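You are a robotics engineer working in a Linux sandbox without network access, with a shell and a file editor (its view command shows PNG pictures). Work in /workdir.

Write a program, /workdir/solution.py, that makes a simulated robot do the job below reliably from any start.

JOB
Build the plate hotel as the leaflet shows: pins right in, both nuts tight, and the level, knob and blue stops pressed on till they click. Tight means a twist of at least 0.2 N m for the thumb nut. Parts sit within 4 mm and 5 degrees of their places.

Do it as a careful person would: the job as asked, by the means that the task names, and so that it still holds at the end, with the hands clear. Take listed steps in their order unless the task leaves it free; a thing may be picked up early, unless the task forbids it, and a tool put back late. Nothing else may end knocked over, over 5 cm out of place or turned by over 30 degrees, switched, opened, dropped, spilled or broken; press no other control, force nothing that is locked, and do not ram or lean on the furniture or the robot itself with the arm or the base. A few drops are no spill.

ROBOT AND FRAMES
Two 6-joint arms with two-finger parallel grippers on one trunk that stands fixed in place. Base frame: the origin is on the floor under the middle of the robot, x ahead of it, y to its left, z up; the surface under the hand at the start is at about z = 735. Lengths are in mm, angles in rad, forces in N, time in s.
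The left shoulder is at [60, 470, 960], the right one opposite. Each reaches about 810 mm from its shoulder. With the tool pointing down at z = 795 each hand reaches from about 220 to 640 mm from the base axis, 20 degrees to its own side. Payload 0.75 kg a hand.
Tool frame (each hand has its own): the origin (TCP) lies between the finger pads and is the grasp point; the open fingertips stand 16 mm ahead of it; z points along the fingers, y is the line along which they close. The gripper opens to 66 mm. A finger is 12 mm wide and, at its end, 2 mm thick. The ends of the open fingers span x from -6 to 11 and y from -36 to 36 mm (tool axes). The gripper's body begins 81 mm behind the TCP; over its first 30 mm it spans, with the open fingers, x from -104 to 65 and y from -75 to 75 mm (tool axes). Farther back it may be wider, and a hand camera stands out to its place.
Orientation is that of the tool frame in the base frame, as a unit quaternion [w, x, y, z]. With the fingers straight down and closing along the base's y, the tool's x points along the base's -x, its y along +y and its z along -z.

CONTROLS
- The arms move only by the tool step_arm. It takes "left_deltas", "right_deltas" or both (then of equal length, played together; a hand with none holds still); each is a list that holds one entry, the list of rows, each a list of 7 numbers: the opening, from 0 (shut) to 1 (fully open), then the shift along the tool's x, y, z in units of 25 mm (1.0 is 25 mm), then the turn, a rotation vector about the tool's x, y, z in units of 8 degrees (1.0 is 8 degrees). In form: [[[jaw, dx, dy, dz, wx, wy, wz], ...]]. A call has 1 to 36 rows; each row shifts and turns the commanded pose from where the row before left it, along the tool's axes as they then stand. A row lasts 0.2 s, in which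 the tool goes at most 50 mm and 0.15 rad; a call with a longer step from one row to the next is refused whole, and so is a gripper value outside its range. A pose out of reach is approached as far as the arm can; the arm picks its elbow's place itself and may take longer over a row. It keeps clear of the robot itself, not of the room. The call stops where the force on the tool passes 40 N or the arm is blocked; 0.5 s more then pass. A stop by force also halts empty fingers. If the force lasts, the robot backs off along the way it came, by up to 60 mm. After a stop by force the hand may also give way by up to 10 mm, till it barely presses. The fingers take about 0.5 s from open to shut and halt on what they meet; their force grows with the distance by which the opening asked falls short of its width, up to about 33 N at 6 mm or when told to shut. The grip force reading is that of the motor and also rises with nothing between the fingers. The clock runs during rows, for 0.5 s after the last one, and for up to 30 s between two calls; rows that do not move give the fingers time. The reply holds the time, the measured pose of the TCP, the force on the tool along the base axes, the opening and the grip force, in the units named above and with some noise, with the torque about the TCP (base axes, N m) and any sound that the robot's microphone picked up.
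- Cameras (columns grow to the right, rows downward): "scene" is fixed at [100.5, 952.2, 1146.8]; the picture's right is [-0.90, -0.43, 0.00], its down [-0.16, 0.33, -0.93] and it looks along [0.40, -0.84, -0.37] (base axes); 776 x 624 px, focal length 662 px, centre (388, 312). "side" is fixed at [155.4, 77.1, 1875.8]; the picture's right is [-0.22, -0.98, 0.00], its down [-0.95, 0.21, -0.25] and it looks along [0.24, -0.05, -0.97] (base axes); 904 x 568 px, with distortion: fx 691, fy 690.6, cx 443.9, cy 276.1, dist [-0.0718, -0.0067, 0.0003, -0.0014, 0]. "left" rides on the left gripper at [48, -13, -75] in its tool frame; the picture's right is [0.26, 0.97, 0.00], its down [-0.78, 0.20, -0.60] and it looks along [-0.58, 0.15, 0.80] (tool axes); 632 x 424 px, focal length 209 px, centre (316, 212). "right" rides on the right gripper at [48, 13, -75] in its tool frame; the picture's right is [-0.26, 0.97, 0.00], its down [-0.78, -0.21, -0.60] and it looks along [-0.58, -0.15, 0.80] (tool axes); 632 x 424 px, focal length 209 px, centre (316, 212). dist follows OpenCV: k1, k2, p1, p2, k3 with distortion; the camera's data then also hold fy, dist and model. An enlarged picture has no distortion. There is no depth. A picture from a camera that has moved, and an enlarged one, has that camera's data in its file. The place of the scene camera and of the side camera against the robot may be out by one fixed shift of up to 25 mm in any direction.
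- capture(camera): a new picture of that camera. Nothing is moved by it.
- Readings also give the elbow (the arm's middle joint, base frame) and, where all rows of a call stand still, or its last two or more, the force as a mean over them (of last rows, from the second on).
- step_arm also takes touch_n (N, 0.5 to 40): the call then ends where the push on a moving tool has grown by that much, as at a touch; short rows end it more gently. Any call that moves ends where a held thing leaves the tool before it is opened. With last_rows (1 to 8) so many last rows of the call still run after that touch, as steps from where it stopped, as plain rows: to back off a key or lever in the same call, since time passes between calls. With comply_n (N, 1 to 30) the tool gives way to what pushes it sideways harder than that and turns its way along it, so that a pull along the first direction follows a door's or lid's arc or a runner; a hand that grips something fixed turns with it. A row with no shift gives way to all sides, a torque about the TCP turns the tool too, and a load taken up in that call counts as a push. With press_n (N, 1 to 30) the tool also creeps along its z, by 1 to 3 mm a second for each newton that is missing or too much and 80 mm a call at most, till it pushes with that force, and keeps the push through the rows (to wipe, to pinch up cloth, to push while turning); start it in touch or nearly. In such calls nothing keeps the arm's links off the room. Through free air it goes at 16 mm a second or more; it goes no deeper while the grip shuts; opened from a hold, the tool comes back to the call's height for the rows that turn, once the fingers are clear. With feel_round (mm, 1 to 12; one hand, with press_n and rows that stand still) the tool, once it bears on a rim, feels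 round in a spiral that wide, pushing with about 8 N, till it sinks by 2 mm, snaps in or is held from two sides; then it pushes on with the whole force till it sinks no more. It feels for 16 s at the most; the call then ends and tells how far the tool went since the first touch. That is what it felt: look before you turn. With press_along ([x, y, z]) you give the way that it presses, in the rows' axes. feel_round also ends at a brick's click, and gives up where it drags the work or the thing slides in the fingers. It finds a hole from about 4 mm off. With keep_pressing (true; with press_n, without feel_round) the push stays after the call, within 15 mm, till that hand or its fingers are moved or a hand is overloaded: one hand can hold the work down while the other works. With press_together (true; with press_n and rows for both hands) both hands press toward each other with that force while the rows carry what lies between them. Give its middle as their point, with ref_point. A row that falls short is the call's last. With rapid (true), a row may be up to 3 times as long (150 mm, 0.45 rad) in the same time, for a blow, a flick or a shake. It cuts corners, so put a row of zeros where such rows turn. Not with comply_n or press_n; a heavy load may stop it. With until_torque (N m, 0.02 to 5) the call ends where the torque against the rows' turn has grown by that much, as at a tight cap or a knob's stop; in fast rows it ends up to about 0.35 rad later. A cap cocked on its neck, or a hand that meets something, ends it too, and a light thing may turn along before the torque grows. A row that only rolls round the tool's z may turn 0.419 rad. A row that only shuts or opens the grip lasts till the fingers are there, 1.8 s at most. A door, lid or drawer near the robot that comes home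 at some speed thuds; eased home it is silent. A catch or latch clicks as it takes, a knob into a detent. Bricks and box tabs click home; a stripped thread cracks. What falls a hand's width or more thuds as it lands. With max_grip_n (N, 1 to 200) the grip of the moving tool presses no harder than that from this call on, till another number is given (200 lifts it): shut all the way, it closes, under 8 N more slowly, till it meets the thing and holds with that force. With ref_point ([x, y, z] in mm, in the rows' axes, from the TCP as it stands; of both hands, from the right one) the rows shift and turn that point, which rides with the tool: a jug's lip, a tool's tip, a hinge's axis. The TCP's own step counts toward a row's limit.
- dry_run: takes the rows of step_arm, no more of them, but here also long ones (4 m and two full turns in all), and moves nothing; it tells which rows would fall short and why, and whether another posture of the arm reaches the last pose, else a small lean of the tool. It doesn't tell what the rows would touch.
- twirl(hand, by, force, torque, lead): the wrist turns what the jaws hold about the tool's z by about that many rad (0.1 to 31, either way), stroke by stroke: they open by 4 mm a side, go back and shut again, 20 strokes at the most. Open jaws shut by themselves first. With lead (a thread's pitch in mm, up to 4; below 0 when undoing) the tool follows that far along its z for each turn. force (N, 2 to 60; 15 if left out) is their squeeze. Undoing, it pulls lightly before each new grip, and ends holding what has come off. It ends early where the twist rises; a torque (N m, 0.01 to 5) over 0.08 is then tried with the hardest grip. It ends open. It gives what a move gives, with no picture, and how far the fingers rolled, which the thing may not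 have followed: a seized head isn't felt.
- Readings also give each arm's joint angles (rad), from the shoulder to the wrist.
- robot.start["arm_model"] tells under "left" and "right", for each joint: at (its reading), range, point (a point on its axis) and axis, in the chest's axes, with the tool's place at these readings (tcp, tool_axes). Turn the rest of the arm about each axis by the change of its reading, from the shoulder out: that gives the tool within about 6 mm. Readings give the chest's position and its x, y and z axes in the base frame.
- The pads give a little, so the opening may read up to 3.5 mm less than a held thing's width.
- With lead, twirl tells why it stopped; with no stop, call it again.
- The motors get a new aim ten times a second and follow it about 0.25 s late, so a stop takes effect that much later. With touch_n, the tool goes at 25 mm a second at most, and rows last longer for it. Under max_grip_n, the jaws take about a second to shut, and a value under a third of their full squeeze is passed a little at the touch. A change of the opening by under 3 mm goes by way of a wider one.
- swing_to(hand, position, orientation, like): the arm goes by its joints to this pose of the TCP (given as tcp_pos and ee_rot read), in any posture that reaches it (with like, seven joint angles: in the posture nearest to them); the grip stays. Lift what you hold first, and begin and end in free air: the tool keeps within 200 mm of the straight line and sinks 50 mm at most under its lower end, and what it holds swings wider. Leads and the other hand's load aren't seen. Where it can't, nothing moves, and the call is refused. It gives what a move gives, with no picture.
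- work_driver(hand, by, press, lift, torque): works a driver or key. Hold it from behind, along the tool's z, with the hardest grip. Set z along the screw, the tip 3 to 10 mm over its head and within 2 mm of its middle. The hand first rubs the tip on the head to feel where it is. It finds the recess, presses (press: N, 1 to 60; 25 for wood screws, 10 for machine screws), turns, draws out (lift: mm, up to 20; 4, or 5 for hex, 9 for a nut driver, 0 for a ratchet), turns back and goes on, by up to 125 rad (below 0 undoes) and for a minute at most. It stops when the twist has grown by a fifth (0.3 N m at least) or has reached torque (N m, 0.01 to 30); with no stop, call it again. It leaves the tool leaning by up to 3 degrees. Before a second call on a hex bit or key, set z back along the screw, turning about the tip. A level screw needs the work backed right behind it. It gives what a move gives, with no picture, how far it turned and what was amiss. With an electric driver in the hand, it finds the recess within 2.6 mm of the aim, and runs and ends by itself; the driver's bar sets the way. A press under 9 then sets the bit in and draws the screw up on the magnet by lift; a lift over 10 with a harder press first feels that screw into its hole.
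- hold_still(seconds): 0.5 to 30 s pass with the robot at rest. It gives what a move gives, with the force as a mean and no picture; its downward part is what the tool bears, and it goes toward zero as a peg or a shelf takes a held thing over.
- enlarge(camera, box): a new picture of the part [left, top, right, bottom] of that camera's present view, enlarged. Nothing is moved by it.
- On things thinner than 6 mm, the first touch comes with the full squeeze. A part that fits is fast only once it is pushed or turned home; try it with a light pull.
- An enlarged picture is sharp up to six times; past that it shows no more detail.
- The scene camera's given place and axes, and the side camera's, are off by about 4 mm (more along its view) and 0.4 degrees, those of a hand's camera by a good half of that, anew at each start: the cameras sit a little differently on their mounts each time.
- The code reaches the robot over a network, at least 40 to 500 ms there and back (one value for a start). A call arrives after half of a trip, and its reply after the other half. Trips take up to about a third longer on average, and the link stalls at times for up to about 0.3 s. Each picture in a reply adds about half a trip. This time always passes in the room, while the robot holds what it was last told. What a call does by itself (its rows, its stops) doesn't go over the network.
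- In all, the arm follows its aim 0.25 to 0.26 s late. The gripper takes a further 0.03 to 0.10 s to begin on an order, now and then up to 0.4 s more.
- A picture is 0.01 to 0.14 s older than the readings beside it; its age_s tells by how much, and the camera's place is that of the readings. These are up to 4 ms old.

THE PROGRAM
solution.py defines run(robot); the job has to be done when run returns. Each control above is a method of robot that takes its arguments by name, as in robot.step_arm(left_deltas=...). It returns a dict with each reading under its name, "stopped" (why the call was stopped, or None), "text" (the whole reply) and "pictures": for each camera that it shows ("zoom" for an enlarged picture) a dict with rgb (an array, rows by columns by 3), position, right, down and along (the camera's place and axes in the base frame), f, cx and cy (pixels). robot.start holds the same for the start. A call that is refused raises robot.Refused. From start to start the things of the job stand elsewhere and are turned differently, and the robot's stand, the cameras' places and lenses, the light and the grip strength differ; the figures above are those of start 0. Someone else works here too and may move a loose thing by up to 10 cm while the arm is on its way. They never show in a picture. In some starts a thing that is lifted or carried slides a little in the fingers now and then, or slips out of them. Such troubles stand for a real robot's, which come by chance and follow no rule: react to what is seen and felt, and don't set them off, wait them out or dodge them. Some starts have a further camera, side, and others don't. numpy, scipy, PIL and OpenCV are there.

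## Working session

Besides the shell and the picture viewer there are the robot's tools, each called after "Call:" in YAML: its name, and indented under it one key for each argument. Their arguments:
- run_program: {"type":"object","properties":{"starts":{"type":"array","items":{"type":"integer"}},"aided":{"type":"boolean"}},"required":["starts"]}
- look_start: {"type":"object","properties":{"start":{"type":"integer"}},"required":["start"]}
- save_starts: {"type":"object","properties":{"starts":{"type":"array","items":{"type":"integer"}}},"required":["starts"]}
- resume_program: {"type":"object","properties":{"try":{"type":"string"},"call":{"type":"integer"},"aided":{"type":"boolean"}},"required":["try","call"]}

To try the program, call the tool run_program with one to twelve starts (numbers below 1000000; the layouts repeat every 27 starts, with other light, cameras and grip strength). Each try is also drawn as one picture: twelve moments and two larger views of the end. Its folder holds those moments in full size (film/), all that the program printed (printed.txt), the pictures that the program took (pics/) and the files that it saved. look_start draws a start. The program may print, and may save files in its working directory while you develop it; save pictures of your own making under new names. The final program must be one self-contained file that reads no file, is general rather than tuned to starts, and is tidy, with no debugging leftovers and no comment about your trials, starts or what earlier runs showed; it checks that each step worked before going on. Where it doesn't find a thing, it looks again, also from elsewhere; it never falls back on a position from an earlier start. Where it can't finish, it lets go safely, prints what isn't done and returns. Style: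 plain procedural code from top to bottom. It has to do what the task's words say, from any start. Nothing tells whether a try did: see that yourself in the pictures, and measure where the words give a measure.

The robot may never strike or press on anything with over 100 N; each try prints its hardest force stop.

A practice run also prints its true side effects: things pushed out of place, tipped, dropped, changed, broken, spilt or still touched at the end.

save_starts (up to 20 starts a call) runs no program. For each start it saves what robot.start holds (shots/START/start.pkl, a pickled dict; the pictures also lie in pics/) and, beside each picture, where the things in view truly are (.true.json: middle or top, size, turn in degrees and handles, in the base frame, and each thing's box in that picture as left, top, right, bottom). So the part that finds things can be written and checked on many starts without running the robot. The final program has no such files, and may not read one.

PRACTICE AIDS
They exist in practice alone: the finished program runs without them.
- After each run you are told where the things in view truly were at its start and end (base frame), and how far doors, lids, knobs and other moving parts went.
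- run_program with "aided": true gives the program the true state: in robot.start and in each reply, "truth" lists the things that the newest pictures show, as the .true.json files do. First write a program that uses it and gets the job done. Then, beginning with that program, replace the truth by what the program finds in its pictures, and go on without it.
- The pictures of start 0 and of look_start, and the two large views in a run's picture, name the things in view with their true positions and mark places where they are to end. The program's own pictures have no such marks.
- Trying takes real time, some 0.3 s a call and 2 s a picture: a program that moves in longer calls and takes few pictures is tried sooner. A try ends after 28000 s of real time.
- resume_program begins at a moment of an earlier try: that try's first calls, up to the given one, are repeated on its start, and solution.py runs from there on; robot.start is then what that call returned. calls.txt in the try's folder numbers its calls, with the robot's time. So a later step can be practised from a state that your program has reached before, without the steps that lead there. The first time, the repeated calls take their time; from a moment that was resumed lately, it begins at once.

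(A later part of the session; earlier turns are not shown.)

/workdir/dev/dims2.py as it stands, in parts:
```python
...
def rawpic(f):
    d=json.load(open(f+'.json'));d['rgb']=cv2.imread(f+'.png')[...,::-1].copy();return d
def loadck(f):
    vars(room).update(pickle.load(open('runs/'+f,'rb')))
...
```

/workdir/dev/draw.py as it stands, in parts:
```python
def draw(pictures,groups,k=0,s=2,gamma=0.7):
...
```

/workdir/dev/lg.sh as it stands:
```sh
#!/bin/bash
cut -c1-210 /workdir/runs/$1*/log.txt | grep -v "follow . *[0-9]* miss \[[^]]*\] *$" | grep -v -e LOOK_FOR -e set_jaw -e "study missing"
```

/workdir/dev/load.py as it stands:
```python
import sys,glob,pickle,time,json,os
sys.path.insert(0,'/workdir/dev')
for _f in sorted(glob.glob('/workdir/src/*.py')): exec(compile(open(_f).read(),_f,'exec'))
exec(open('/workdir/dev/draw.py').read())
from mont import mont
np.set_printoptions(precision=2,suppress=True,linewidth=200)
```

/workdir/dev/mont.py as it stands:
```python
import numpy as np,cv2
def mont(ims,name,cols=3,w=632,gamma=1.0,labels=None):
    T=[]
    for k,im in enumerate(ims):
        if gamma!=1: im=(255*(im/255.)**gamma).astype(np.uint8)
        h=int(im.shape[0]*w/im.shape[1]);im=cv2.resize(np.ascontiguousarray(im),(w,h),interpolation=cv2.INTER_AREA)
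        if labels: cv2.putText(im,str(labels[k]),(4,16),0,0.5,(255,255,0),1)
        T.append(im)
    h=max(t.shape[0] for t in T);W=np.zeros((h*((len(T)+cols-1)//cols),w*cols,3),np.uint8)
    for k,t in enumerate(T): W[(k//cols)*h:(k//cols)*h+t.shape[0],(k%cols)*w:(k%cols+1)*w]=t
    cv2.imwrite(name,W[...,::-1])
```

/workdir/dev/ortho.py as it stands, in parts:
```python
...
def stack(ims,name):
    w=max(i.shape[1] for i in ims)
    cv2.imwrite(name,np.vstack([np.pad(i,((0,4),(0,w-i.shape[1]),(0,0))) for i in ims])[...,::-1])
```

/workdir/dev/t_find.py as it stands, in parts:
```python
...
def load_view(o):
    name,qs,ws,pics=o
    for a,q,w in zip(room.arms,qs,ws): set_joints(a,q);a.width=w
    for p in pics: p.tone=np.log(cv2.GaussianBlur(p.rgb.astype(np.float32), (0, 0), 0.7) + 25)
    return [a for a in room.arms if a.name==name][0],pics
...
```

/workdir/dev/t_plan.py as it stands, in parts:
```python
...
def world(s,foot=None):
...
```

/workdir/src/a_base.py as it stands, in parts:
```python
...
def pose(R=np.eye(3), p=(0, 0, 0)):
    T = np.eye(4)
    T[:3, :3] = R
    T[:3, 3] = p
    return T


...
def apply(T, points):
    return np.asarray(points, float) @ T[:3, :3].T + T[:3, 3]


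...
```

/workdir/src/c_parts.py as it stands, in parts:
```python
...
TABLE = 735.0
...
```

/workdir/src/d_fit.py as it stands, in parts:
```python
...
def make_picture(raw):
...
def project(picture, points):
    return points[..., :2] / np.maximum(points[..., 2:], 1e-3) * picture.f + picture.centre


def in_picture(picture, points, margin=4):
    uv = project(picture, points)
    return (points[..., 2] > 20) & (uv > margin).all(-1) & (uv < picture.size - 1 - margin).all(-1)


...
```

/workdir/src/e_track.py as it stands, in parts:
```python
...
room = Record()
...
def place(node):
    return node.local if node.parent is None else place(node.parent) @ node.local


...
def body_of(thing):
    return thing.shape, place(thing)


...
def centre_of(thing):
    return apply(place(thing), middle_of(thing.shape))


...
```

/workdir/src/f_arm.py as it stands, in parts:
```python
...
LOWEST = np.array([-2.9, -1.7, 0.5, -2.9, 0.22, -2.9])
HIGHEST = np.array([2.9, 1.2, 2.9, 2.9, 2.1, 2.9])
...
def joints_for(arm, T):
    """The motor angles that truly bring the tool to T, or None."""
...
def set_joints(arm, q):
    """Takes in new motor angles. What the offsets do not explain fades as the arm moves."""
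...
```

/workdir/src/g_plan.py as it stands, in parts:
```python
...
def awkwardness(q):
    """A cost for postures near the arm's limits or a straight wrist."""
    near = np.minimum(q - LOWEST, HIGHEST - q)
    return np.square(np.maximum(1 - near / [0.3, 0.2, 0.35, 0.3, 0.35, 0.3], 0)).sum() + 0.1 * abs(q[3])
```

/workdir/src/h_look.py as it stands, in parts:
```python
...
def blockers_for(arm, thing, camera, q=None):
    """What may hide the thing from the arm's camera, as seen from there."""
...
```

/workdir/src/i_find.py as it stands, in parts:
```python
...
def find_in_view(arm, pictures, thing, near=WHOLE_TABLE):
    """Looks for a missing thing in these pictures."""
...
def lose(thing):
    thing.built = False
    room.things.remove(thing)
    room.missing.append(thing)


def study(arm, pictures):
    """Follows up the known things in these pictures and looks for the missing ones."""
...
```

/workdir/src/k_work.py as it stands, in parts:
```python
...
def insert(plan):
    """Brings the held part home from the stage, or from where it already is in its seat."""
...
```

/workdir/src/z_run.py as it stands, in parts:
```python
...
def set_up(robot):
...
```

```bash
cd /workdir; for r in runs/029*; do echo $r $(ls -l --time-style=full-iso $r/solution.py $r/ck_*.pkl -tr | awk '{print substr($7,1,8)}'); done; sed -n 9,40p /tmp/top.log; pkill -f "sleep 20"; for s in 9 12 16 17; do echo == $s; dev/lg.sh 029_start$s | grep -v "follow [lr] " | grep -E "PLAN|False|reply|LOOK_AGAIN|GIVE_UP|FAILED|STROKE|SCREW|SURVEY" | cut -c1-150; done
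```

```text
runs/029_start10 19:52:46 19:54:53 19:56:00 19:57:18
runs/029_start12 19:52:45 19:54:35 19:55:36 19:56:42 19:57:51
runs/029_start13 19:52:45 19:54:57 19:56:07 19:57:35
runs/029_start14 19:52:46 19:55:00 19:56:03 19:57:26
runs/029_start16 19:53:35 19:58:26 19:59:09 19:59:58
runs/029_start17 19:53:38 19:55:57 19:57:00 19:58:10
runs/029_start18 19:53:41 19:55:32 19:56:38 19:58:04
runs/029_start9 19:53:41 19:55:37 19:56:23 19:57:34 19:58:46
19:51:34
%Cpu(s):  0.0 us,  0.0 sy,  0.0 ni,100.0 id,  0.0 wa,  0.0 hi,  0.0 si,  0.0 st 
    1 root      10 -10   67812  12924   9636 S   0.0   0.3   0:27.40 process_a+
    2 root      20   0       0      0      0 S   0.0   0.0   0:00.00 kthreadd
    3 root      20   0       0      0      0 S   0.0   0.0   0:00.00 pool_work+
    4 root       0 -20       0      0      0 I   0.0   0.0   0:00.00 kworker/R+
    5 root       0 -20       0      0      0 I   0.0   0.0   0:00.00 kworker/R+
    6 root       0 -20       0      0      0 I   0.0   0.0   0:00.00 kworker/R+
19:51:54
%Cpu(s):  0.0 us,  0.0 sy,  0.0 ni,100.0 id,  0.0 wa,  0.0 hi,  0.0 si,  0.0 st 
    1 root      10 -10   67812  12924   9636 S   0.0   0.3   0:27.43 process_a+
    2 root      20   0       0      0      0 S   0.0   0.0   0:00.00 kthreadd
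    3 root      20   0       0      0      0 S   0.0   0.0   0:00.00 pool_work+
    4 root       0 -20       0      0      0 I   0.0   0.0   0:00.00 kworker/R+
    5 root       0 -20       0      0      0 I   0.0   0.0   0:00.00 kworker/R+
    6 root       0 -20       0      0      0 I   0.0   0.0   0:00.00 kworker/R+
19:52:14
%Cpu(s):  2.4 us,  0.0 sy,  0.0 ni, 97.6 id,  0.0 wa,  0.0 hi,  0.0 si,  0.0 st 
  587 root      20   0   25408  19784   5608 S   5.0   0.5   0:59.83 python3.13
    1 root      10 -10   67812  12924   9636 S   0.0   0.3   0:27.46 process_a+
    2 root      20   0       0      0      0 S   0.0   0.0   0:00.00 kthreadd
    3 root      20   0       0      0      0 S   0.0   0.0   0:00.00 pool_work+
    4 root       0 -20       0      0      0 I   0.0   0.0   0:00.00 kworker/R+
    5 root       0 -20       0      0      0 I   0.0   0.0   0:00.00 kworker/R+
19:52:34
%Cpu(s):  0.0 us,  2.4 sy,  0.0 ni, 97.6 id,  0.0 wa,  0.0 hi,  0.0 si,  0.0 st 
    1 root      10 -10   67808  12920   9636 S   0.0   0.3   0:27.50 process_a+
    2 root      20   0       0      0      0 S   0.0   0.0   0:00.00 kthreadd
    3 root      20   0       0      0      0 S   0.0   0.0   0:00.00 pool_work+
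    4 root       0 -20       0      0      0 I   0.0   0.0   0:00.00 kworker/R+
    5 root       0 -20       0      0      0 I   0.0   0.0   0:00.00 kworker/R+
    6 root       0 -20       0      0      0 I   0.0   0.0   0:00.00 kworker/R+
== 9
[32 72]  SURVEY None
[32 72]  PLAN upright@[526. 259.] left -> [535.  27. 749.] | pick lean 22 az -85 cam low c 0.1+0.0 | put lean 68 az -0 cam top c 0.2+0.0 | total 0.5 0
[44 94]   see upright False moved [-0. -0.  0.] 0.0 n 123 0.24/22/2 0.14/18/7 0.19/25/8
[45 96]         reply ['stopped in row 1 (left hand): the held thing left the tool']
[45 96]   travel FAILED
[45 96]  CARRY False
[56 110]   LOOK_AGAIN True
[56 110]  GIVE_UP None
[56 110]  PLAN upright@[ 472. -325.] right -> [534. -93. 749.] | pick lean 22 az 91 cam low c 0.2+0.3 | put lean 68 az -0 cam top c 0.2+0.0 | total 0.
[88 158]  PLAN upright@[522. 261.] left -> [535.  27. 749.] | pick lean 22 az -83 cam low c 0.1+0.8 | put lean 68 az -0 cam top c 0.2+0.8 | total 2.1 
== 12
[32 63]  SURVEY None
[32 63]  PLAN upright@[480. 311.] left -> [529.  26. 749.] | pick lean 22 az -96 cam low c 0.1+0.0 | put lean 68 az -1 cam top c 0.2+0.0 | total 0.5 0
[61 104]  PLAN upright@[ 477. -327.] right -> [529. -94. 749.] | pick lean 22 az 88 cam low c 0.2+0.5 | put lean 68 az -1 cam top c 0.2+0.0 | total 1.
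[71 126]         reply ['stopped in row 7 (right hand): the held thing left the tool']
[71 126]   glide FAILED
[73 126]   see upright False moved [ 0.  0. -0.] 0.0 n 123 0.03/13/1 0.17/27/6 0.21/33/4
[74 132]  CARRY False
[85 144]   LOOK_AGAIN False
[85 144]  GIVE_UP None
[94 156]  PLAN upright@[ 475. -329.] right -> [529. -95. 749.] | pick lean 30 az 89 cam low c 0.2+1.4 | put lean 60 az -1 cam top c 0.1+0.8 | total 2.
== 16
[127 199]  SURVEY None
[127 199]  PLAN upright@[467. 223.] left -> [478. -20. 749.] | pick lean 22 az -84 cam low c 0.2+0.0 | put lean 68 az 0 cam top c 0.1+0.0 | total 0.5 
[158 233]  PLAN upright@[ 476. -381.] right -> [ 478. -140.  749.] | pick lean 22 az 100 cam low c 0.1+0.0 | put lean 68 az 0 cam top c 0.2+0.0 | tota
== 17
[44 82]  SURVEY None
[44 82]  PLAN upright@[489. 305.] left -> [534.  30. 749.] | pick lean 22 az -88 cam low c 0.2+0.0 | put lean 68 az -0 cam top c 0.2+0.0 | total 0.5 0
[76 124]  PLAN upright@[ 475. -378.] right -> [533. -91. 749.] | pick lean 23 az 90 cam low c 0.1+0.0 | put lean 68 az -0 cam top c 0.2+0.0 | total 0.
```

```bash
cd /workdir; grep "study missing" runs/029_start16/log.txt | tail -32 | cut -c1-100 | sed -n '1p;2p;10p;32p'; grep "study missing" runs/029_start17/log.txt | tail -6 | cut -c1-100; dev/lg.sh 029_start12 | awk -F'[[ ]' '($2>=61 && $2<=94)' | cut -c1-150;  dev/lg.sh 029_start9 | awk -F'[[ ]' '($2>=40 && $2<=56)' | cut -c1-150; ls runs/029_start12/pics | sed -n 60,90p | grep png | tr '\n' ' '; grep -i -v "^truly" runs/029_start12/printed.txt
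```

```text
[29 60]   study missing ['pin', 'post']
[32 66]   study missing ['pin', 'post']
[57 101]    study missing ['pin']
[127 199]    study missing ['pin']
[29 60]   study missing ['pin']
[32 67]   study missing ['pin']
[35 72]    study missing ['pin']
[38 75]    study missing ['pin']
[41 78]    study missing ['pin']
[44 82]    study missing []
[61 104]   see upright True moved [ 0.5  0.4 -0.3] 0.4 n 313 0.90/263/1 0.90/264/0 0.91/266/0
[61 104]  RELEASE None
[61 104]  IS_DONE True
[61 104]  CHECKPOINT 61 upright
[61 104]  PLAN upright@[ 477. -327.] right -> [529. -94. 749.] | pick lean 22 az 88 cam low c 0.2+0.5 | put lean 68 az -1 cam top c 0.2+0.0 | total 1.
[65 117]    see upright True moved [-1.  -0.2  0.6] 0.2 n 331 0.93/313/1 0.93/313/1 0.93/313/1
[70 124]   GRASP True
[71 126]         reply ['stopped in row 7 (right hand): the held thing left the tool']
[71 126]    follow r STOPPED 6 miss [-0.7 -1.6 -0.7] 
[71 126]   glide FAILED
[73 126]   see upright False moved [ 0.  0. -0.] 0.0 n 123 0.03/13/1 0.17/27/6 0.21/33/4
[73 126]  TAKE True
[74 132]    follow r  22 miss [-0.8 -0.2 -5.1] off [ 0.1 -2.3 62.7] rot [-0.8  0.2 -0.3] w 0.1 F [-2. -4.  2.] Mz 0.17
[74 132]  CARRY False
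[85 144]   LOOK_AGAIN False
[85 144]  GIVE_UP None
[85 144]  IS_DONE True
[94 156]  CHECKPOINT 94 upright
[94 156]  PLAN upright@[ 475. -329.] right -> [529. -95. 749.] | pick lean 30 az 89 cam low c 0.2+1.4 | put lean 60 az -1 cam top c 0.1+0.8 | total 2.
[41 92]   GRASP True
[44 94]   see upright False moved [-0. -0.  0.] 0.0 n 123 0.24/22/2 0.14/18/7 0.19/25/8
[44 94]  TAKE True
[45 96]         reply ['stopped in row 1 (left hand): the held thing left the tool']
[45 96]    follow l STOPPED 21 miss [   6.9  229.3 -116.1] 
[45 96]   travel FAILED
[45 96]  CARRY False
[56 110]   LOOK_AGAIN True
[56 110]  GIVE_UP None
[56 110]  CHECKPOINT 56 upright
[56 110]  PLAN upright@[ 472. -325.] right -> [534. -93. 749.] | pick lean 22 az 91 cam low c 0.2+0.3 | put lean 68 az -0 cam top c 0.2+0.0 | total 0.
058_zoom.png 060_left.png 061_zoom.png 065_left.png 066_zoom.png 071_left.png 072_zoom.png 075_left.png 076_zoom.png 081_right.png 082_zoom.png 090_right.png 091_zoom.png 097_zoom.png 099_zoom.png 101_zoom.png calls 126 t 197 built 2
```

```bash
cd /workdir; (OMP_NUM_THREADS=1 timeout 550 python dev/t_plan.py 0 2 3 4 6 7 8 9 10 12 13 14 > /tmp/p1.txt 2>&1 &); OMP_NUM_THREADS=1 timeout 550 python dev/t_plan.py 0 16 17 18 21 22 23 24 25 26 28 > /tmp/p2.txt 2>&1; sleep 15; cat /tmp/p1.txt /tmp/p2.txt | sed "s/'//g"
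```

```text
2 [405. -80.] -90 [pin:via(1s), pin:via(1s), bar:FAIL@[222. -91.],-110, nut:FAIL@[600. -59.],-81]
3 [455. -30.] -90 [pin:via(1s), pin:via(1s), bar:via(1s)]
4 [455. -30.] -90 [pin:via(1s), pin:via(1s), nest:FAIL@[325. 445.],-62, post:FAIL@[ 649. -155.],139]
6 [405.  20.] -90 [pin:via(1s), pin:FAIL@[ 253. -146.],-90, bar:FAIL@[220.  12.],106]
7 [455. -30.] -90 [pin:via(1s), pin:via(1s)]
8 [455. -30.] -90 [pin:via(1s), pin:via(1s), post:FAIL@[ 754. -477.],-97]
9 [455. -30.] -90 [pin:via(1s), pin:via(1s)]
10 [455. -30.] -90 [pin:via(1s), pin:via(1s), bar:via(1s), nut:FAIL@[621.  56.],81, nut:FAIL@[599. -91.],32, post:FAIL@[ 761. -331.],-50]
12 [455. -30.] -90 [pin:via(2s), pin:via(1s)]
13 [455. -30.] -90 [pin:via(1s), pin:via(1s), nut:FAIL@[ 610. -100.],-125]
14 [455. -80.] -90 [upright:FAIL@[473. 219.],0, pin:via(1s), pin:via(0s), nut:FAIL@[ 602. -123.],-129, knob:FAIL@[530. 440.],-90, nest:FAIL@[446. 433.],-96]
16 [405. -80.] -90 [pin:via(1s), pin:via(1s), bar:FAIL@[243. -77.],-97, nest:FAIL@[297. 335.],-93]
17 [455. -30.] -90 [pin:via(1s), pin:via(1s), bar:via(2s)]
18 [405.  20.] -90 [pin:via(1s), pin:via(1s), bar:FAIL@[245.  -8.],-89, stop:FAIL@[ 660. -230.],-90, post:FAIL@[ 677. -255.],139]
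21 [405.  20.] -90 [pin:via(2s), pin:via(1s), nut:FAIL@[563.  85.],106, nest:via(2s), nest:via(1s)]
22 [455. -30.] -90 [pin:via(1s), pin:via(1s), bar:via(1s), stop:FAIL@[ 640. -340.],-90]
23 [455. -30.] -90 [pin:via(1s), pin:via(1s)]
24 [405.  20.] -90 [pin:via(1s), pin:via(1s), bar:FAIL@[228.  24.],-68]
25 [455. -30.] -90 [pin:via(1s), pin:via(1s), nest:via(1s), nest:FAIL@[ 692. -156.],159]
26 [405.  20.] -90 [pin:via(1s), pin:via(1s), bar:FAIL@[240.  29.],-80, stop:FAIL@[ 660. -230.],-90]
28 [405.  20.] -90 [pin:via(2s), pin:via(1s), bar:FAIL@[202.  11.],-83, post:FAIL@[581.  73.],78]
```

```bash
cd /workdir; ls data; ls -d runs/*start{0,11,15,19,20} ; cat > dev/plan_pic.py <<'EOF'
def plan_pic(title='',extra=(),s=0.45):
    W,H=int(1500*s),int(900*s);im=np.full((H,W,3),235,np.uint8)
    px=lambda P:np.c_[(750-P[:,1])*s,(950-P[:,0])*s].astype(np.int32)
    for y in(-470,470): cv2.circle(im,tuple(int(v) for v in px(np.array([[60,y]]))[0]),int(606*s),(200,200,120),1)
    col=dict(foot=(255,255,255),knob=(220,0,0),level=(0,200,0),stop=(0,0,255),pin=(230,180,0),nest=(170,170,220),leaflet=(200,180,150),stand=(150,150,150),upright=(110,110,110),bar=(140,140,100),target=(200,0,200))
    for k,shape,T in [(t.kind,*body_of(t)) for t in sorted(room.things,key=lambda t:(t.kind!='foot',centre_of(t)[2])) if t.kind!='unseen']+list(extra):
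        for c in shape.corners:
            h=cv2.convexHull(px(apply(T,c)))
            if k!='ghost': cv2.fillConvexPoly(im,h,col.get(k,(40,40,40)))
            cv2.polylines(im,[h],True,(255,0,0) if k=='ghost' else (60,60,60),1)
    cv2.putText(im,str(title),(5,20),0,0.7,(0,0,0),2)
    return im
EOF
python - <<'EOF'
import subprocess
exec(open('dev/t_plan.py').read().split("if __name__=='__main__':\n    for s in sys.argv[2:]: sim")[0]);exec(open('dev/plan_pic.py').read())
ims=[]
for s in (0,11,15,19,20,28):
    f=f'data/survey{s}.pkl'
    if os.path.exists(f):
        st,out=pickle.load(open(f,'rb'));set_up(Record(start=st))
        for o in out: study(*load_view(o))
        print(s,[t.kind for t in room.missing])
    else: world(s)
    ims.append(plan_pic(s))
mont(ims,'v/a.png',cols=2,w=675)
EOF
```

```text
survey11.pkl
survey15.pkl
survey19.pkl
survey23.pkl
survey3.pkl
survey8.pkl
runs/001_start0
runs/012_start20
runs/013_start11
runs/013_start15
runs/013_start19
11 []
15 ['post']
19 []
```

View /workdir/v/a.png

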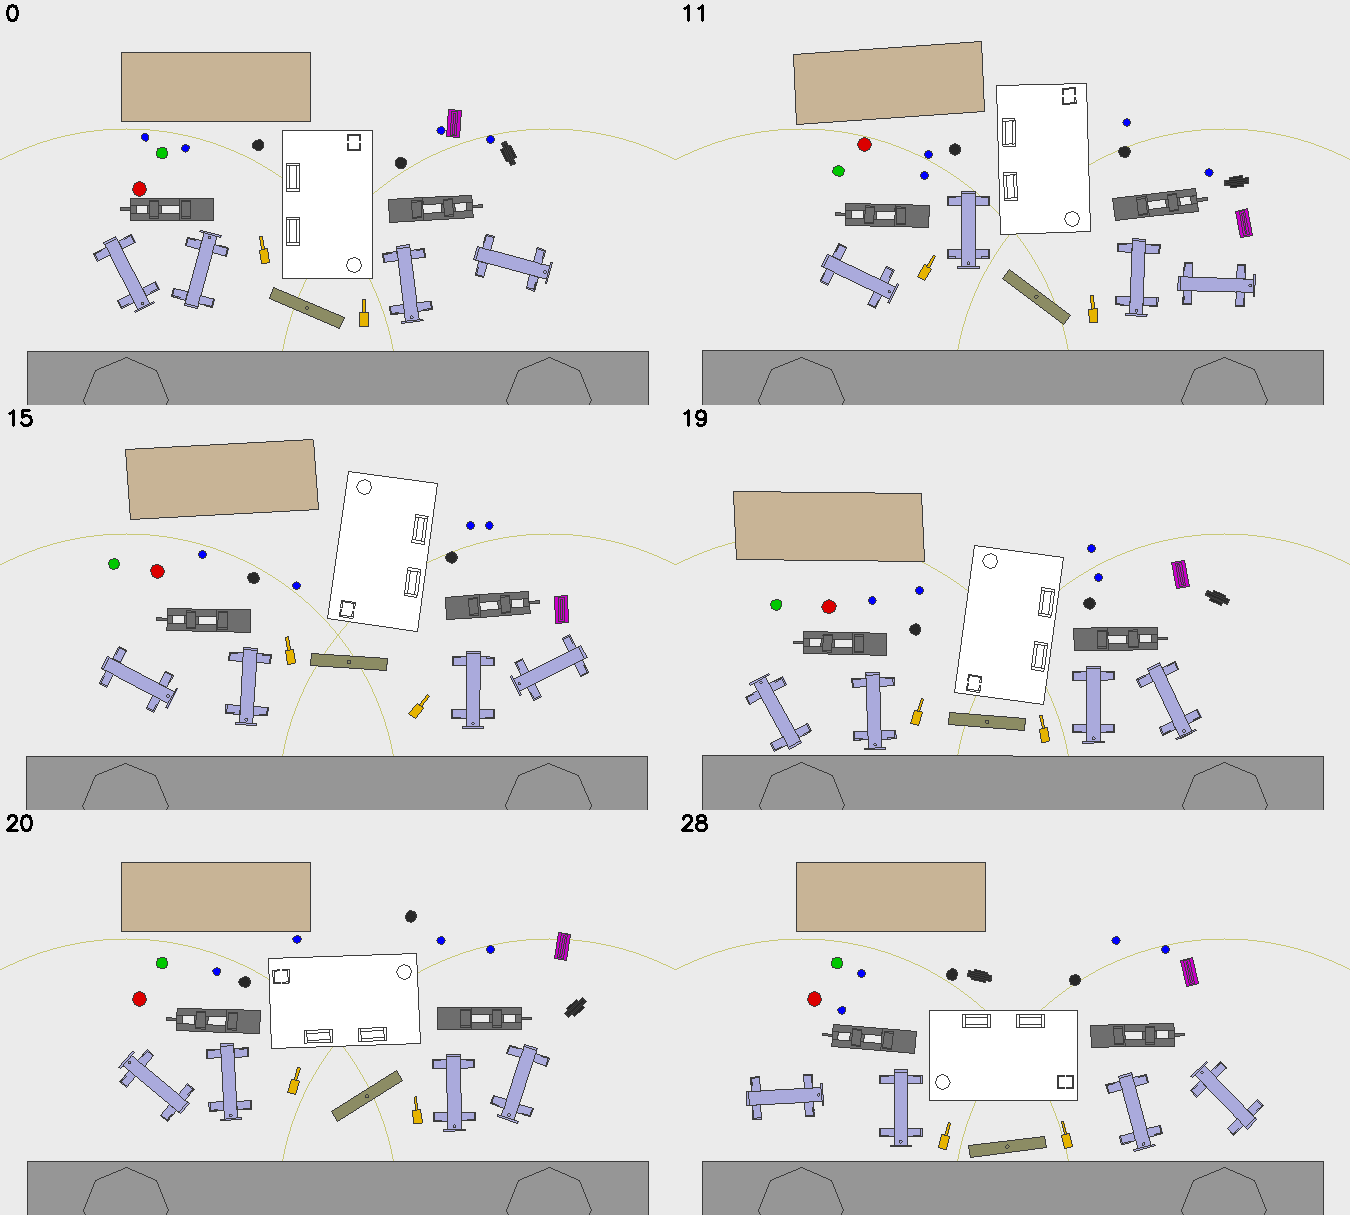

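```bash
cd /workdir; cat > dev/replay.py <<'EOF'
exec(open('dev/dims2.py').read());exec(open('dev/plan_pic.py').read())
def load_pics(run,ns,name=None):
    """sets the arm's joints from the pictures' read poses"""
    pics=[]
    for n in ns:
        f=glob.glob(f'runs/{run}/pics/{n:03d}_*.png')[0][:-4];pics.append(make_picture(rawpic(f)))
    best=None
    for arm in room.arms:
        if name and arm.name!=name: continue
        fake=Record(side=arm.side,parent=Record(parent=None,local=np.eye(4)),tool=Record(local=np.eye(4)),offsets=np.zeros(6))
        lo,hi=LOWEST.copy(),HIGHEST.copy();LOWEST[:]-=.3;HIGHEST[:]+=.3
        q=joints_for(fake,pics[0].pose@inv(arm.mount));LOWEST[:],HIGHEST[:]=lo,hi
        if q is not None and (best is None or awkwardness(q)<best[0]): best=awkwardness(q),arm,q
    set_joints(best[1],best[2]);return best[1],pics
def overlay(arm,p,s=1,things=None):
    c=place(arm.camera)
    return draw([p],[([(t.shape,np.eye(4))],inv(c)@place(t),blockers_for(arm,t,c)) for t in things or room.things if t.kind not in('stand','unseen')],s=s,gamma=1)
EOF
python - <<'EOF'
exec(open('dev/replay.py').read())
loadck('029_start16/ck_127.pkl');room.verbose=1
ns=sorted(int(os.path.basename(f)[:3]) for f in glob.glob('runs/029_start16/pics/*zoom.png'));ns=[n for n in ns if n<128];ims=[];lab=[]
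for n in ns:
    if n+1 in ns:
        arm,pics=load_pics('029_start16',[n,n+1]);P=apply(inv(place(arm.camera)),[209,67,743])
        for p in pics:
            if in_picture(p,P):
                u=project(p,P).astype(int);c=cv2.getRectSubPix(p.rgb,(160,160),(float(u[0]),float(u[1])));ims.append(c);lab.append(n)
                print(n,arm.name,u);t=room.missing[0];print(find_in_view(arm,pics,t,(209,67,60)))
                if t in room.things: lose(t)
                break
mont(ims,'v/a.png',cols=5,w=240,labels=lab)
EOF
```

```text
8 left [318  28]
    pin [199.   69.5] 2.74 match 0.29 34 12 sur 0.5 shown 0.6 filled 0.48 False
    pin [199.   69.5] -3.14 match 0.3 40 12 sur 0.0 shown 0.78 filled 0.64 False
    pin [199.   69.5] 2.34 match 0.11 37 12 sur 0.4 shown 0.72 filled 0.65 False
    pin [199.   69.5] -0.4 match 0.09 58 9 sur 0.4 shown 0.79 filled 0.48 False
    pin [199.   69.5] 0.0 match 0.1 62 9 sur 0.5 shown 0.89 filled 0.58 False
    pin [199.   69.5] -0.8 match 0.06 64 12 sur 0.1 shown 0.81 filled 0.56 False
False
16 left [178 207]
    pin [194.  72.] 3.13 match 0.22 67 16 sur 2.1 shown 0.61 filled 0.67 False
    pin [194.  72.] -2.75 match 0.12 74 16 sur 0.1 shown 0.76 filled 0.68 False
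    pin [194.  72.] 2.73 match 0.25 59 15 sur 0.2 shown 0.52 filled 0.74 False
    pin [194.  72.] -0.01 match 0.27 41 10 sur 1.1 shown 0.51 filled 0.46 False
    pin [194.  72.] 0.39 match 0.34 70 25 sur 0.6 shown 0.69 filled 0.59 False
    pin [194.  72.] -0.41 match 0.26 39 14 sur 0.3 shown 0.52 filled 0.54 False
False
29 right [475  36]
    pin [196.5  67. ] 3.13 match 0.05 75 6 sur 1.4 shown 0.89 filled 0.55 False
    pin [196.5  67. ] -2.75 match 0.08 73 7 sur 0.1 shown 0.88 filled 0.66 False
    pin [196.5  67. ] 2.73 match 0.07 82 12 sur 2.9 shown 1.0 filled 0.32 False
    pin [196.5  67. ] -0.01 match 0.2 74 18 sur 0.2 shown 0.95 filled 0.39 False
    pin [196.5  67. ] 0.39 match 0.29 42 15 sur 0.1 shown 0.75 filled 0.53 False
    pin [196.5  67. ] -0.41 match 0.04 74 10 sur 0.8 shown 0.99 filled 0.57 False
False
36 right [313 313]
False
54 right [273  64]
    pin [191.5  67. ] 1.57 match 0.85 46 54 sur 1.0 shown 0.72 filled 0.92 False
    pin [191.5  67. ] 1.97 match 0.85 46 53 sur 2.9 shown 0.72 filled 0.92 False
    pin [191.5  67. ] 1.17 match 0.88 48 57 sur 2.9 shown 0.72 filled 0.92 False
    pin [191.5  67. ] -1.57 match 0.73 83 71 sur 1.4 shown 0.89 filled 0.95 False
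    pin [191.5  67. ] -1.17 match 0.72 83 71 sur 3.4 shown 0.89 filled 0.95 False
    pin [191.5  67. ] -1.97 match 0.51 85 58 sur 1.8 shown 0.89 filled 0.95 False
False
77 left [558  66]
    pin [191.5  67. ] 1.37 match 0.94 49 62 sur 1.1 shown 0.74 filled 0.95 False
    pin [191.5  67. ] 1.77 match 0.94 48 61 sur 1.0 shown 0.74 filled 0.95 False
    pin [191.5  67. ] 0.97 match 0.15 75 12 sur 0.1 shown 0.8 filled 0.7 False
    pin [191.5  67. ] -1.77 match 0.91 85 87 sur 1.3 shown 0.89 filled 0.95 False
    pin [191.5  67. ] -1.37 match 0.77 84 79 sur 1.5 shown 0.89 filled 0.95 False
    pin [191.5  67. ] -2.17 match 0.31 101 37 sur 0.7 shown 0.92 filled 0.68 False
False
92 right [471  36]
    pin [199.  62.] 0.0 match 0.01 73 10 sur 0.7 shown 0.89 filled 0.64 False
    pin [199.  62.] 0.4 match 0.1 58 8 sur 0.1 shown 0.85 filled 0.52 False
    pin [199.  62.] -0.4 match 0.13 71 11 sur 0.5 shown 0.94 filled 0.44 False
    pin [199.  62.] 3.14 match 0.1 79 12 sur 1.3 shown 0.96 filled 0.36 False
    pin [199.  62.] -2.74 match 0.14 73 11 sur 0.2 shown 0.9 filled 0.49 False
    pin [199.  62.] 2.74 match 0.09 82 10 sur 1.9 shown 0.98 filled 0.34 False
False
103 right [ 73 286]
    pin [199.   69.5] 0.98 match 0.77 43 39 sur 5.1 shown 0.72 filled 0.95 False
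    pin [199.   69.5] 1.38 match 0.77 43 39 sur 1.4 shown 0.72 filled 0.95 False
    pin [199.   69.5] 0.58 match 0.15 46 7 sur 0.2 shown 0.8 filled 0.68 False
    pin [199.   69.5] -2.16 match 0.82 62 53 sur 4.7 shown 0.89 filled 0.93 False
    pin [199.   69.5] -1.76 match 0.82 62 53 sur 1.1 shown 0.89 filled 0.94 False
    pin [199.   69.5] -2.56 match 0.47 59 34 sur 5.1 shown 0.85 filled 0.9 False
False
111 right [404 309]
    pin [191.5  67. ] 1.76 match 0.76 54 49 sur 1.0 shown 0.75 filled 0.95 False
    pin [191.5  67. ] 2.16 match 0.27 33 12 sur 0.1 shown 0.75 filled 0.63 False
    pin [191.5  67. ] 1.36 match 0.74 54 48 sur 1.2 shown 0.75 filled 0.95 False
    pin [191.5  67. ] -1.38 match 0.84 75 64 sur 1.4 shown 0.91 filled 0.95 False
    pin [191.5  67. ] -0.98 match 0.18 55 14 sur 0.1 shown 0.95 filled 0.79 False
    pin [191.5  67. ] -1.78 match 0.74 76 61 sur 1.3 shown 0.91 filled 0.95 False
False
126 left [322  34]
    pin [196.5  64.5] 0.0 match 0.14 81 15 sur 0.0 shown 0.91 filled 0.74 False
    pin [196.5  64.5] 0.4 match 0.14 65 12 sur 3.2 shown 0.89 filled 0.52 False
    pin [196.5  64.5] -0.4 match 0.2 65 16 sur 0.1 shown 0.88 filled 0.5 False
    pin [196.5  64.5] 3.14 match 0.13 76 12 sur 0.0 shown 0.86 filled 0.56 False
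    pin [196.5  64.5] -2.74 match 0.15 65 13 sur 1.4 shown 0.86 filled 0.65 False
    pin [196.5  64.5] 2.74 match 0.24 37 11 sur 0.1 shown 0.76 filled 0.39 False
False
```

View /workdir/v/a.png

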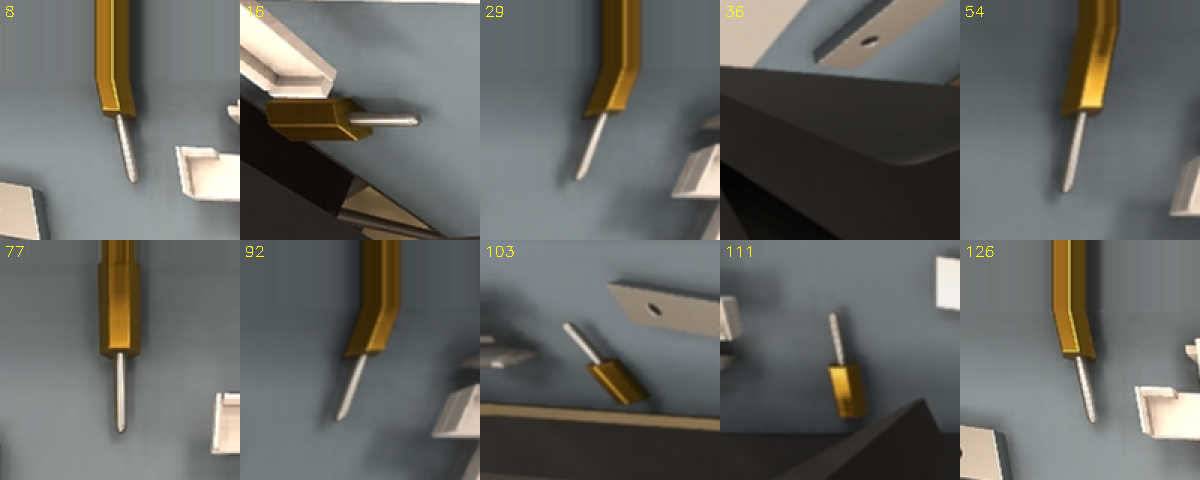

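```bash
cd /workdir; sed -n 40,47p runs/029_start9/calls.txt | cut -c1-150; grep -E "^\[4[0-6] " runs/029_start9/log.txt | cut -c1-150; python - <<'EOF'
import sys,glob,cv2
sys.path.insert(0,'dev')
from mont import mont
fs=[glob.glob(f'runs/029_start{s}/pics/{n:03d}_*.png')[0] for s,n in((9,43),(9,44),(12,72))]
mont([cv2.imread(f)[...,::-1] for f in fs],'v/a.png',cols=3,w=500)
EOF
```

```text
40 90.7 s step_arm
41 92.4 s step_arm
42 94.5 s step_arm
43 94.8 s capture
44 95.1 s enlarge
45 96.5 s step_arm
46 97.8 s step_arm
47 100.2 s step_arm
[40 91]     follow l  1 miss [-0.1 -0.1 -0.5] 
[41 92]    set_jaw None w 49.9 
[41 92]   GRASP True
[42 94]    follow l  6 miss [0.9 0.4 1.2] 
[44 94]   see upright False moved [-0. -0.  0.] 0.0 n 123 0.24/22/2 0.14/18/7 0.19/25/8
[44 94]  TAKE True
[45 96]         reply ['stopped in row 1 (left hand): the held thing left the tool']
[45 96]    follow l STOPPED 21 miss [   6.9  229.3 -116.1] 
[45 96]   travel FAILED
[45 96]  CARRY False
[46 98]   set_jaw None w 61.7 Traceback (most recent call last):
  File "<stdin>", line 4, in <module>
IndexError: list index out of range
```

View /workdir/v/a.png

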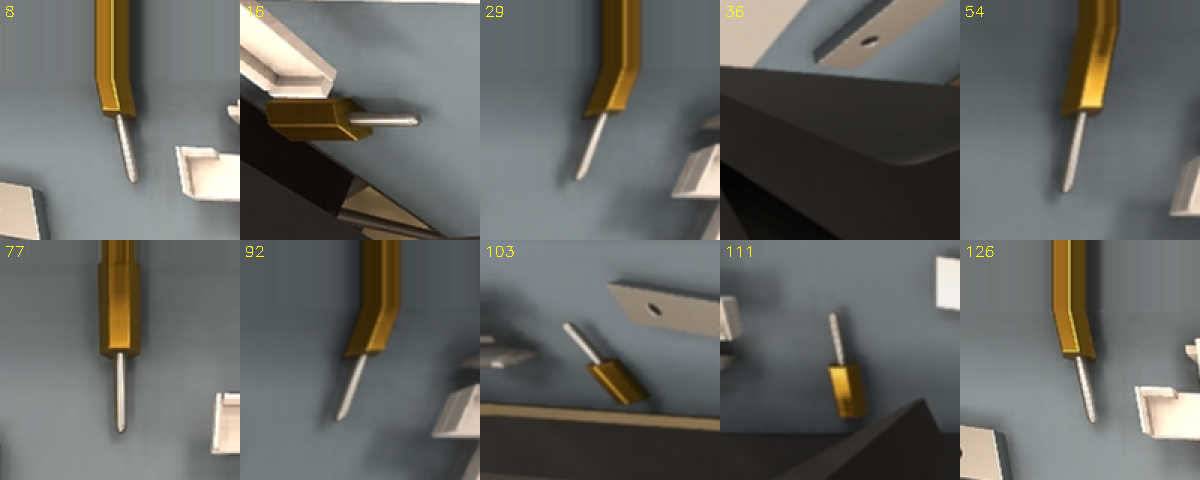

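```bash
cd /workdir; ls runs/029_start9/pics | grep png | sed -n 22,30p | tr '\n' ' '; python - <<'EOF'
import sys,glob,cv2
sys.path.insert(0,'dev')
from mont import mont
fs=[glob.glob(f'runs/029_start{s}/pics/{n:03d}_*.png')[0] for s,n in((9,42),(9,43),(12,71))]
mont([cv2.imread(f)[...,::-1] for f in fs],'v/a.png',cols=3,w=500)
EOF
```

```text
037_zoom.png 040_zoom.png 041_zoom.png 046_left.png 047_zoom.png 055_left.png 057_zoom.png 063_zoom.png 064_zoom.png Traceback (most recent call last):
  File "<stdin>", line 4, in <module>
IndexError: list index out of range
```

View /workdir/v/a.png

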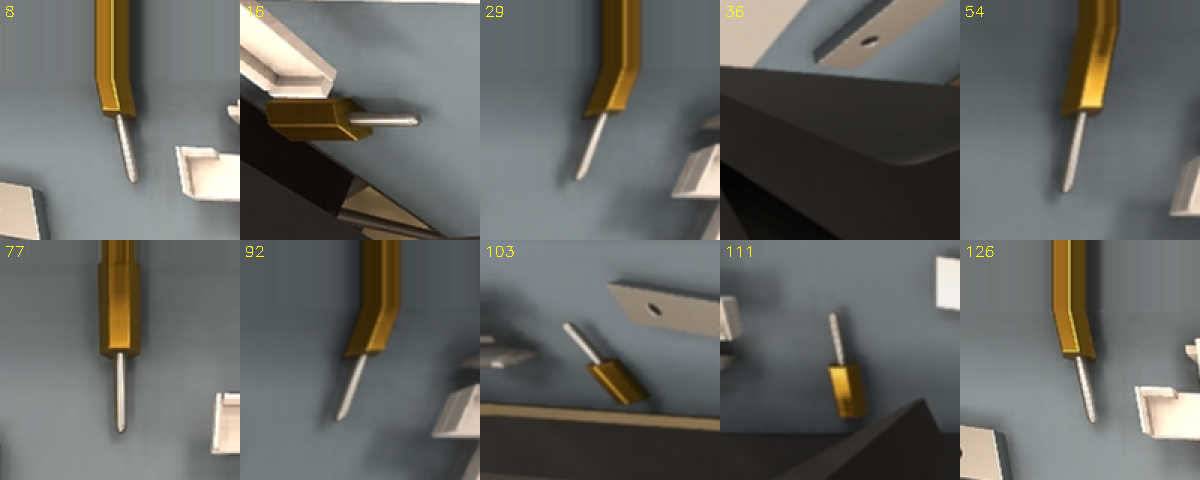

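```bash
cd /workdir; python - <<'EOF'
exec(open('dev/replay.py').read())
ims=[]
for s in (0,5,11,20):
    st=pickle.load(open(f'shots/{s}/start.pkl','rb'))
    for cam in ('scene','side'):
        if cam in st['pictures'] and len(ims)<4:
            p=make_picture(st['pictures'][cam])
            yy,xx=np.meshgrid(np.arange(1000,-1000,-3.),np.arange(1100,0,-3.))
            P=np.stack([xx,yy,0*xx+TABLE],-1);uv=project(p,apply(inv(p.pose),P)).astype(np.float32)
            im=cv2.remap(p.rgb,uv,None,cv2.INTER_LINEAR)
            for y in(-800,-600,600,800): im[:,int((1000-y)/3)]=(255,0,0)
            for x in(170,800): im[int((1100-x)/3)]=(255,0,0)
            ims.append(im)
mont(ims,'v/a.png',cols=2,w=666)
EOF
```

```text
(no output)
```

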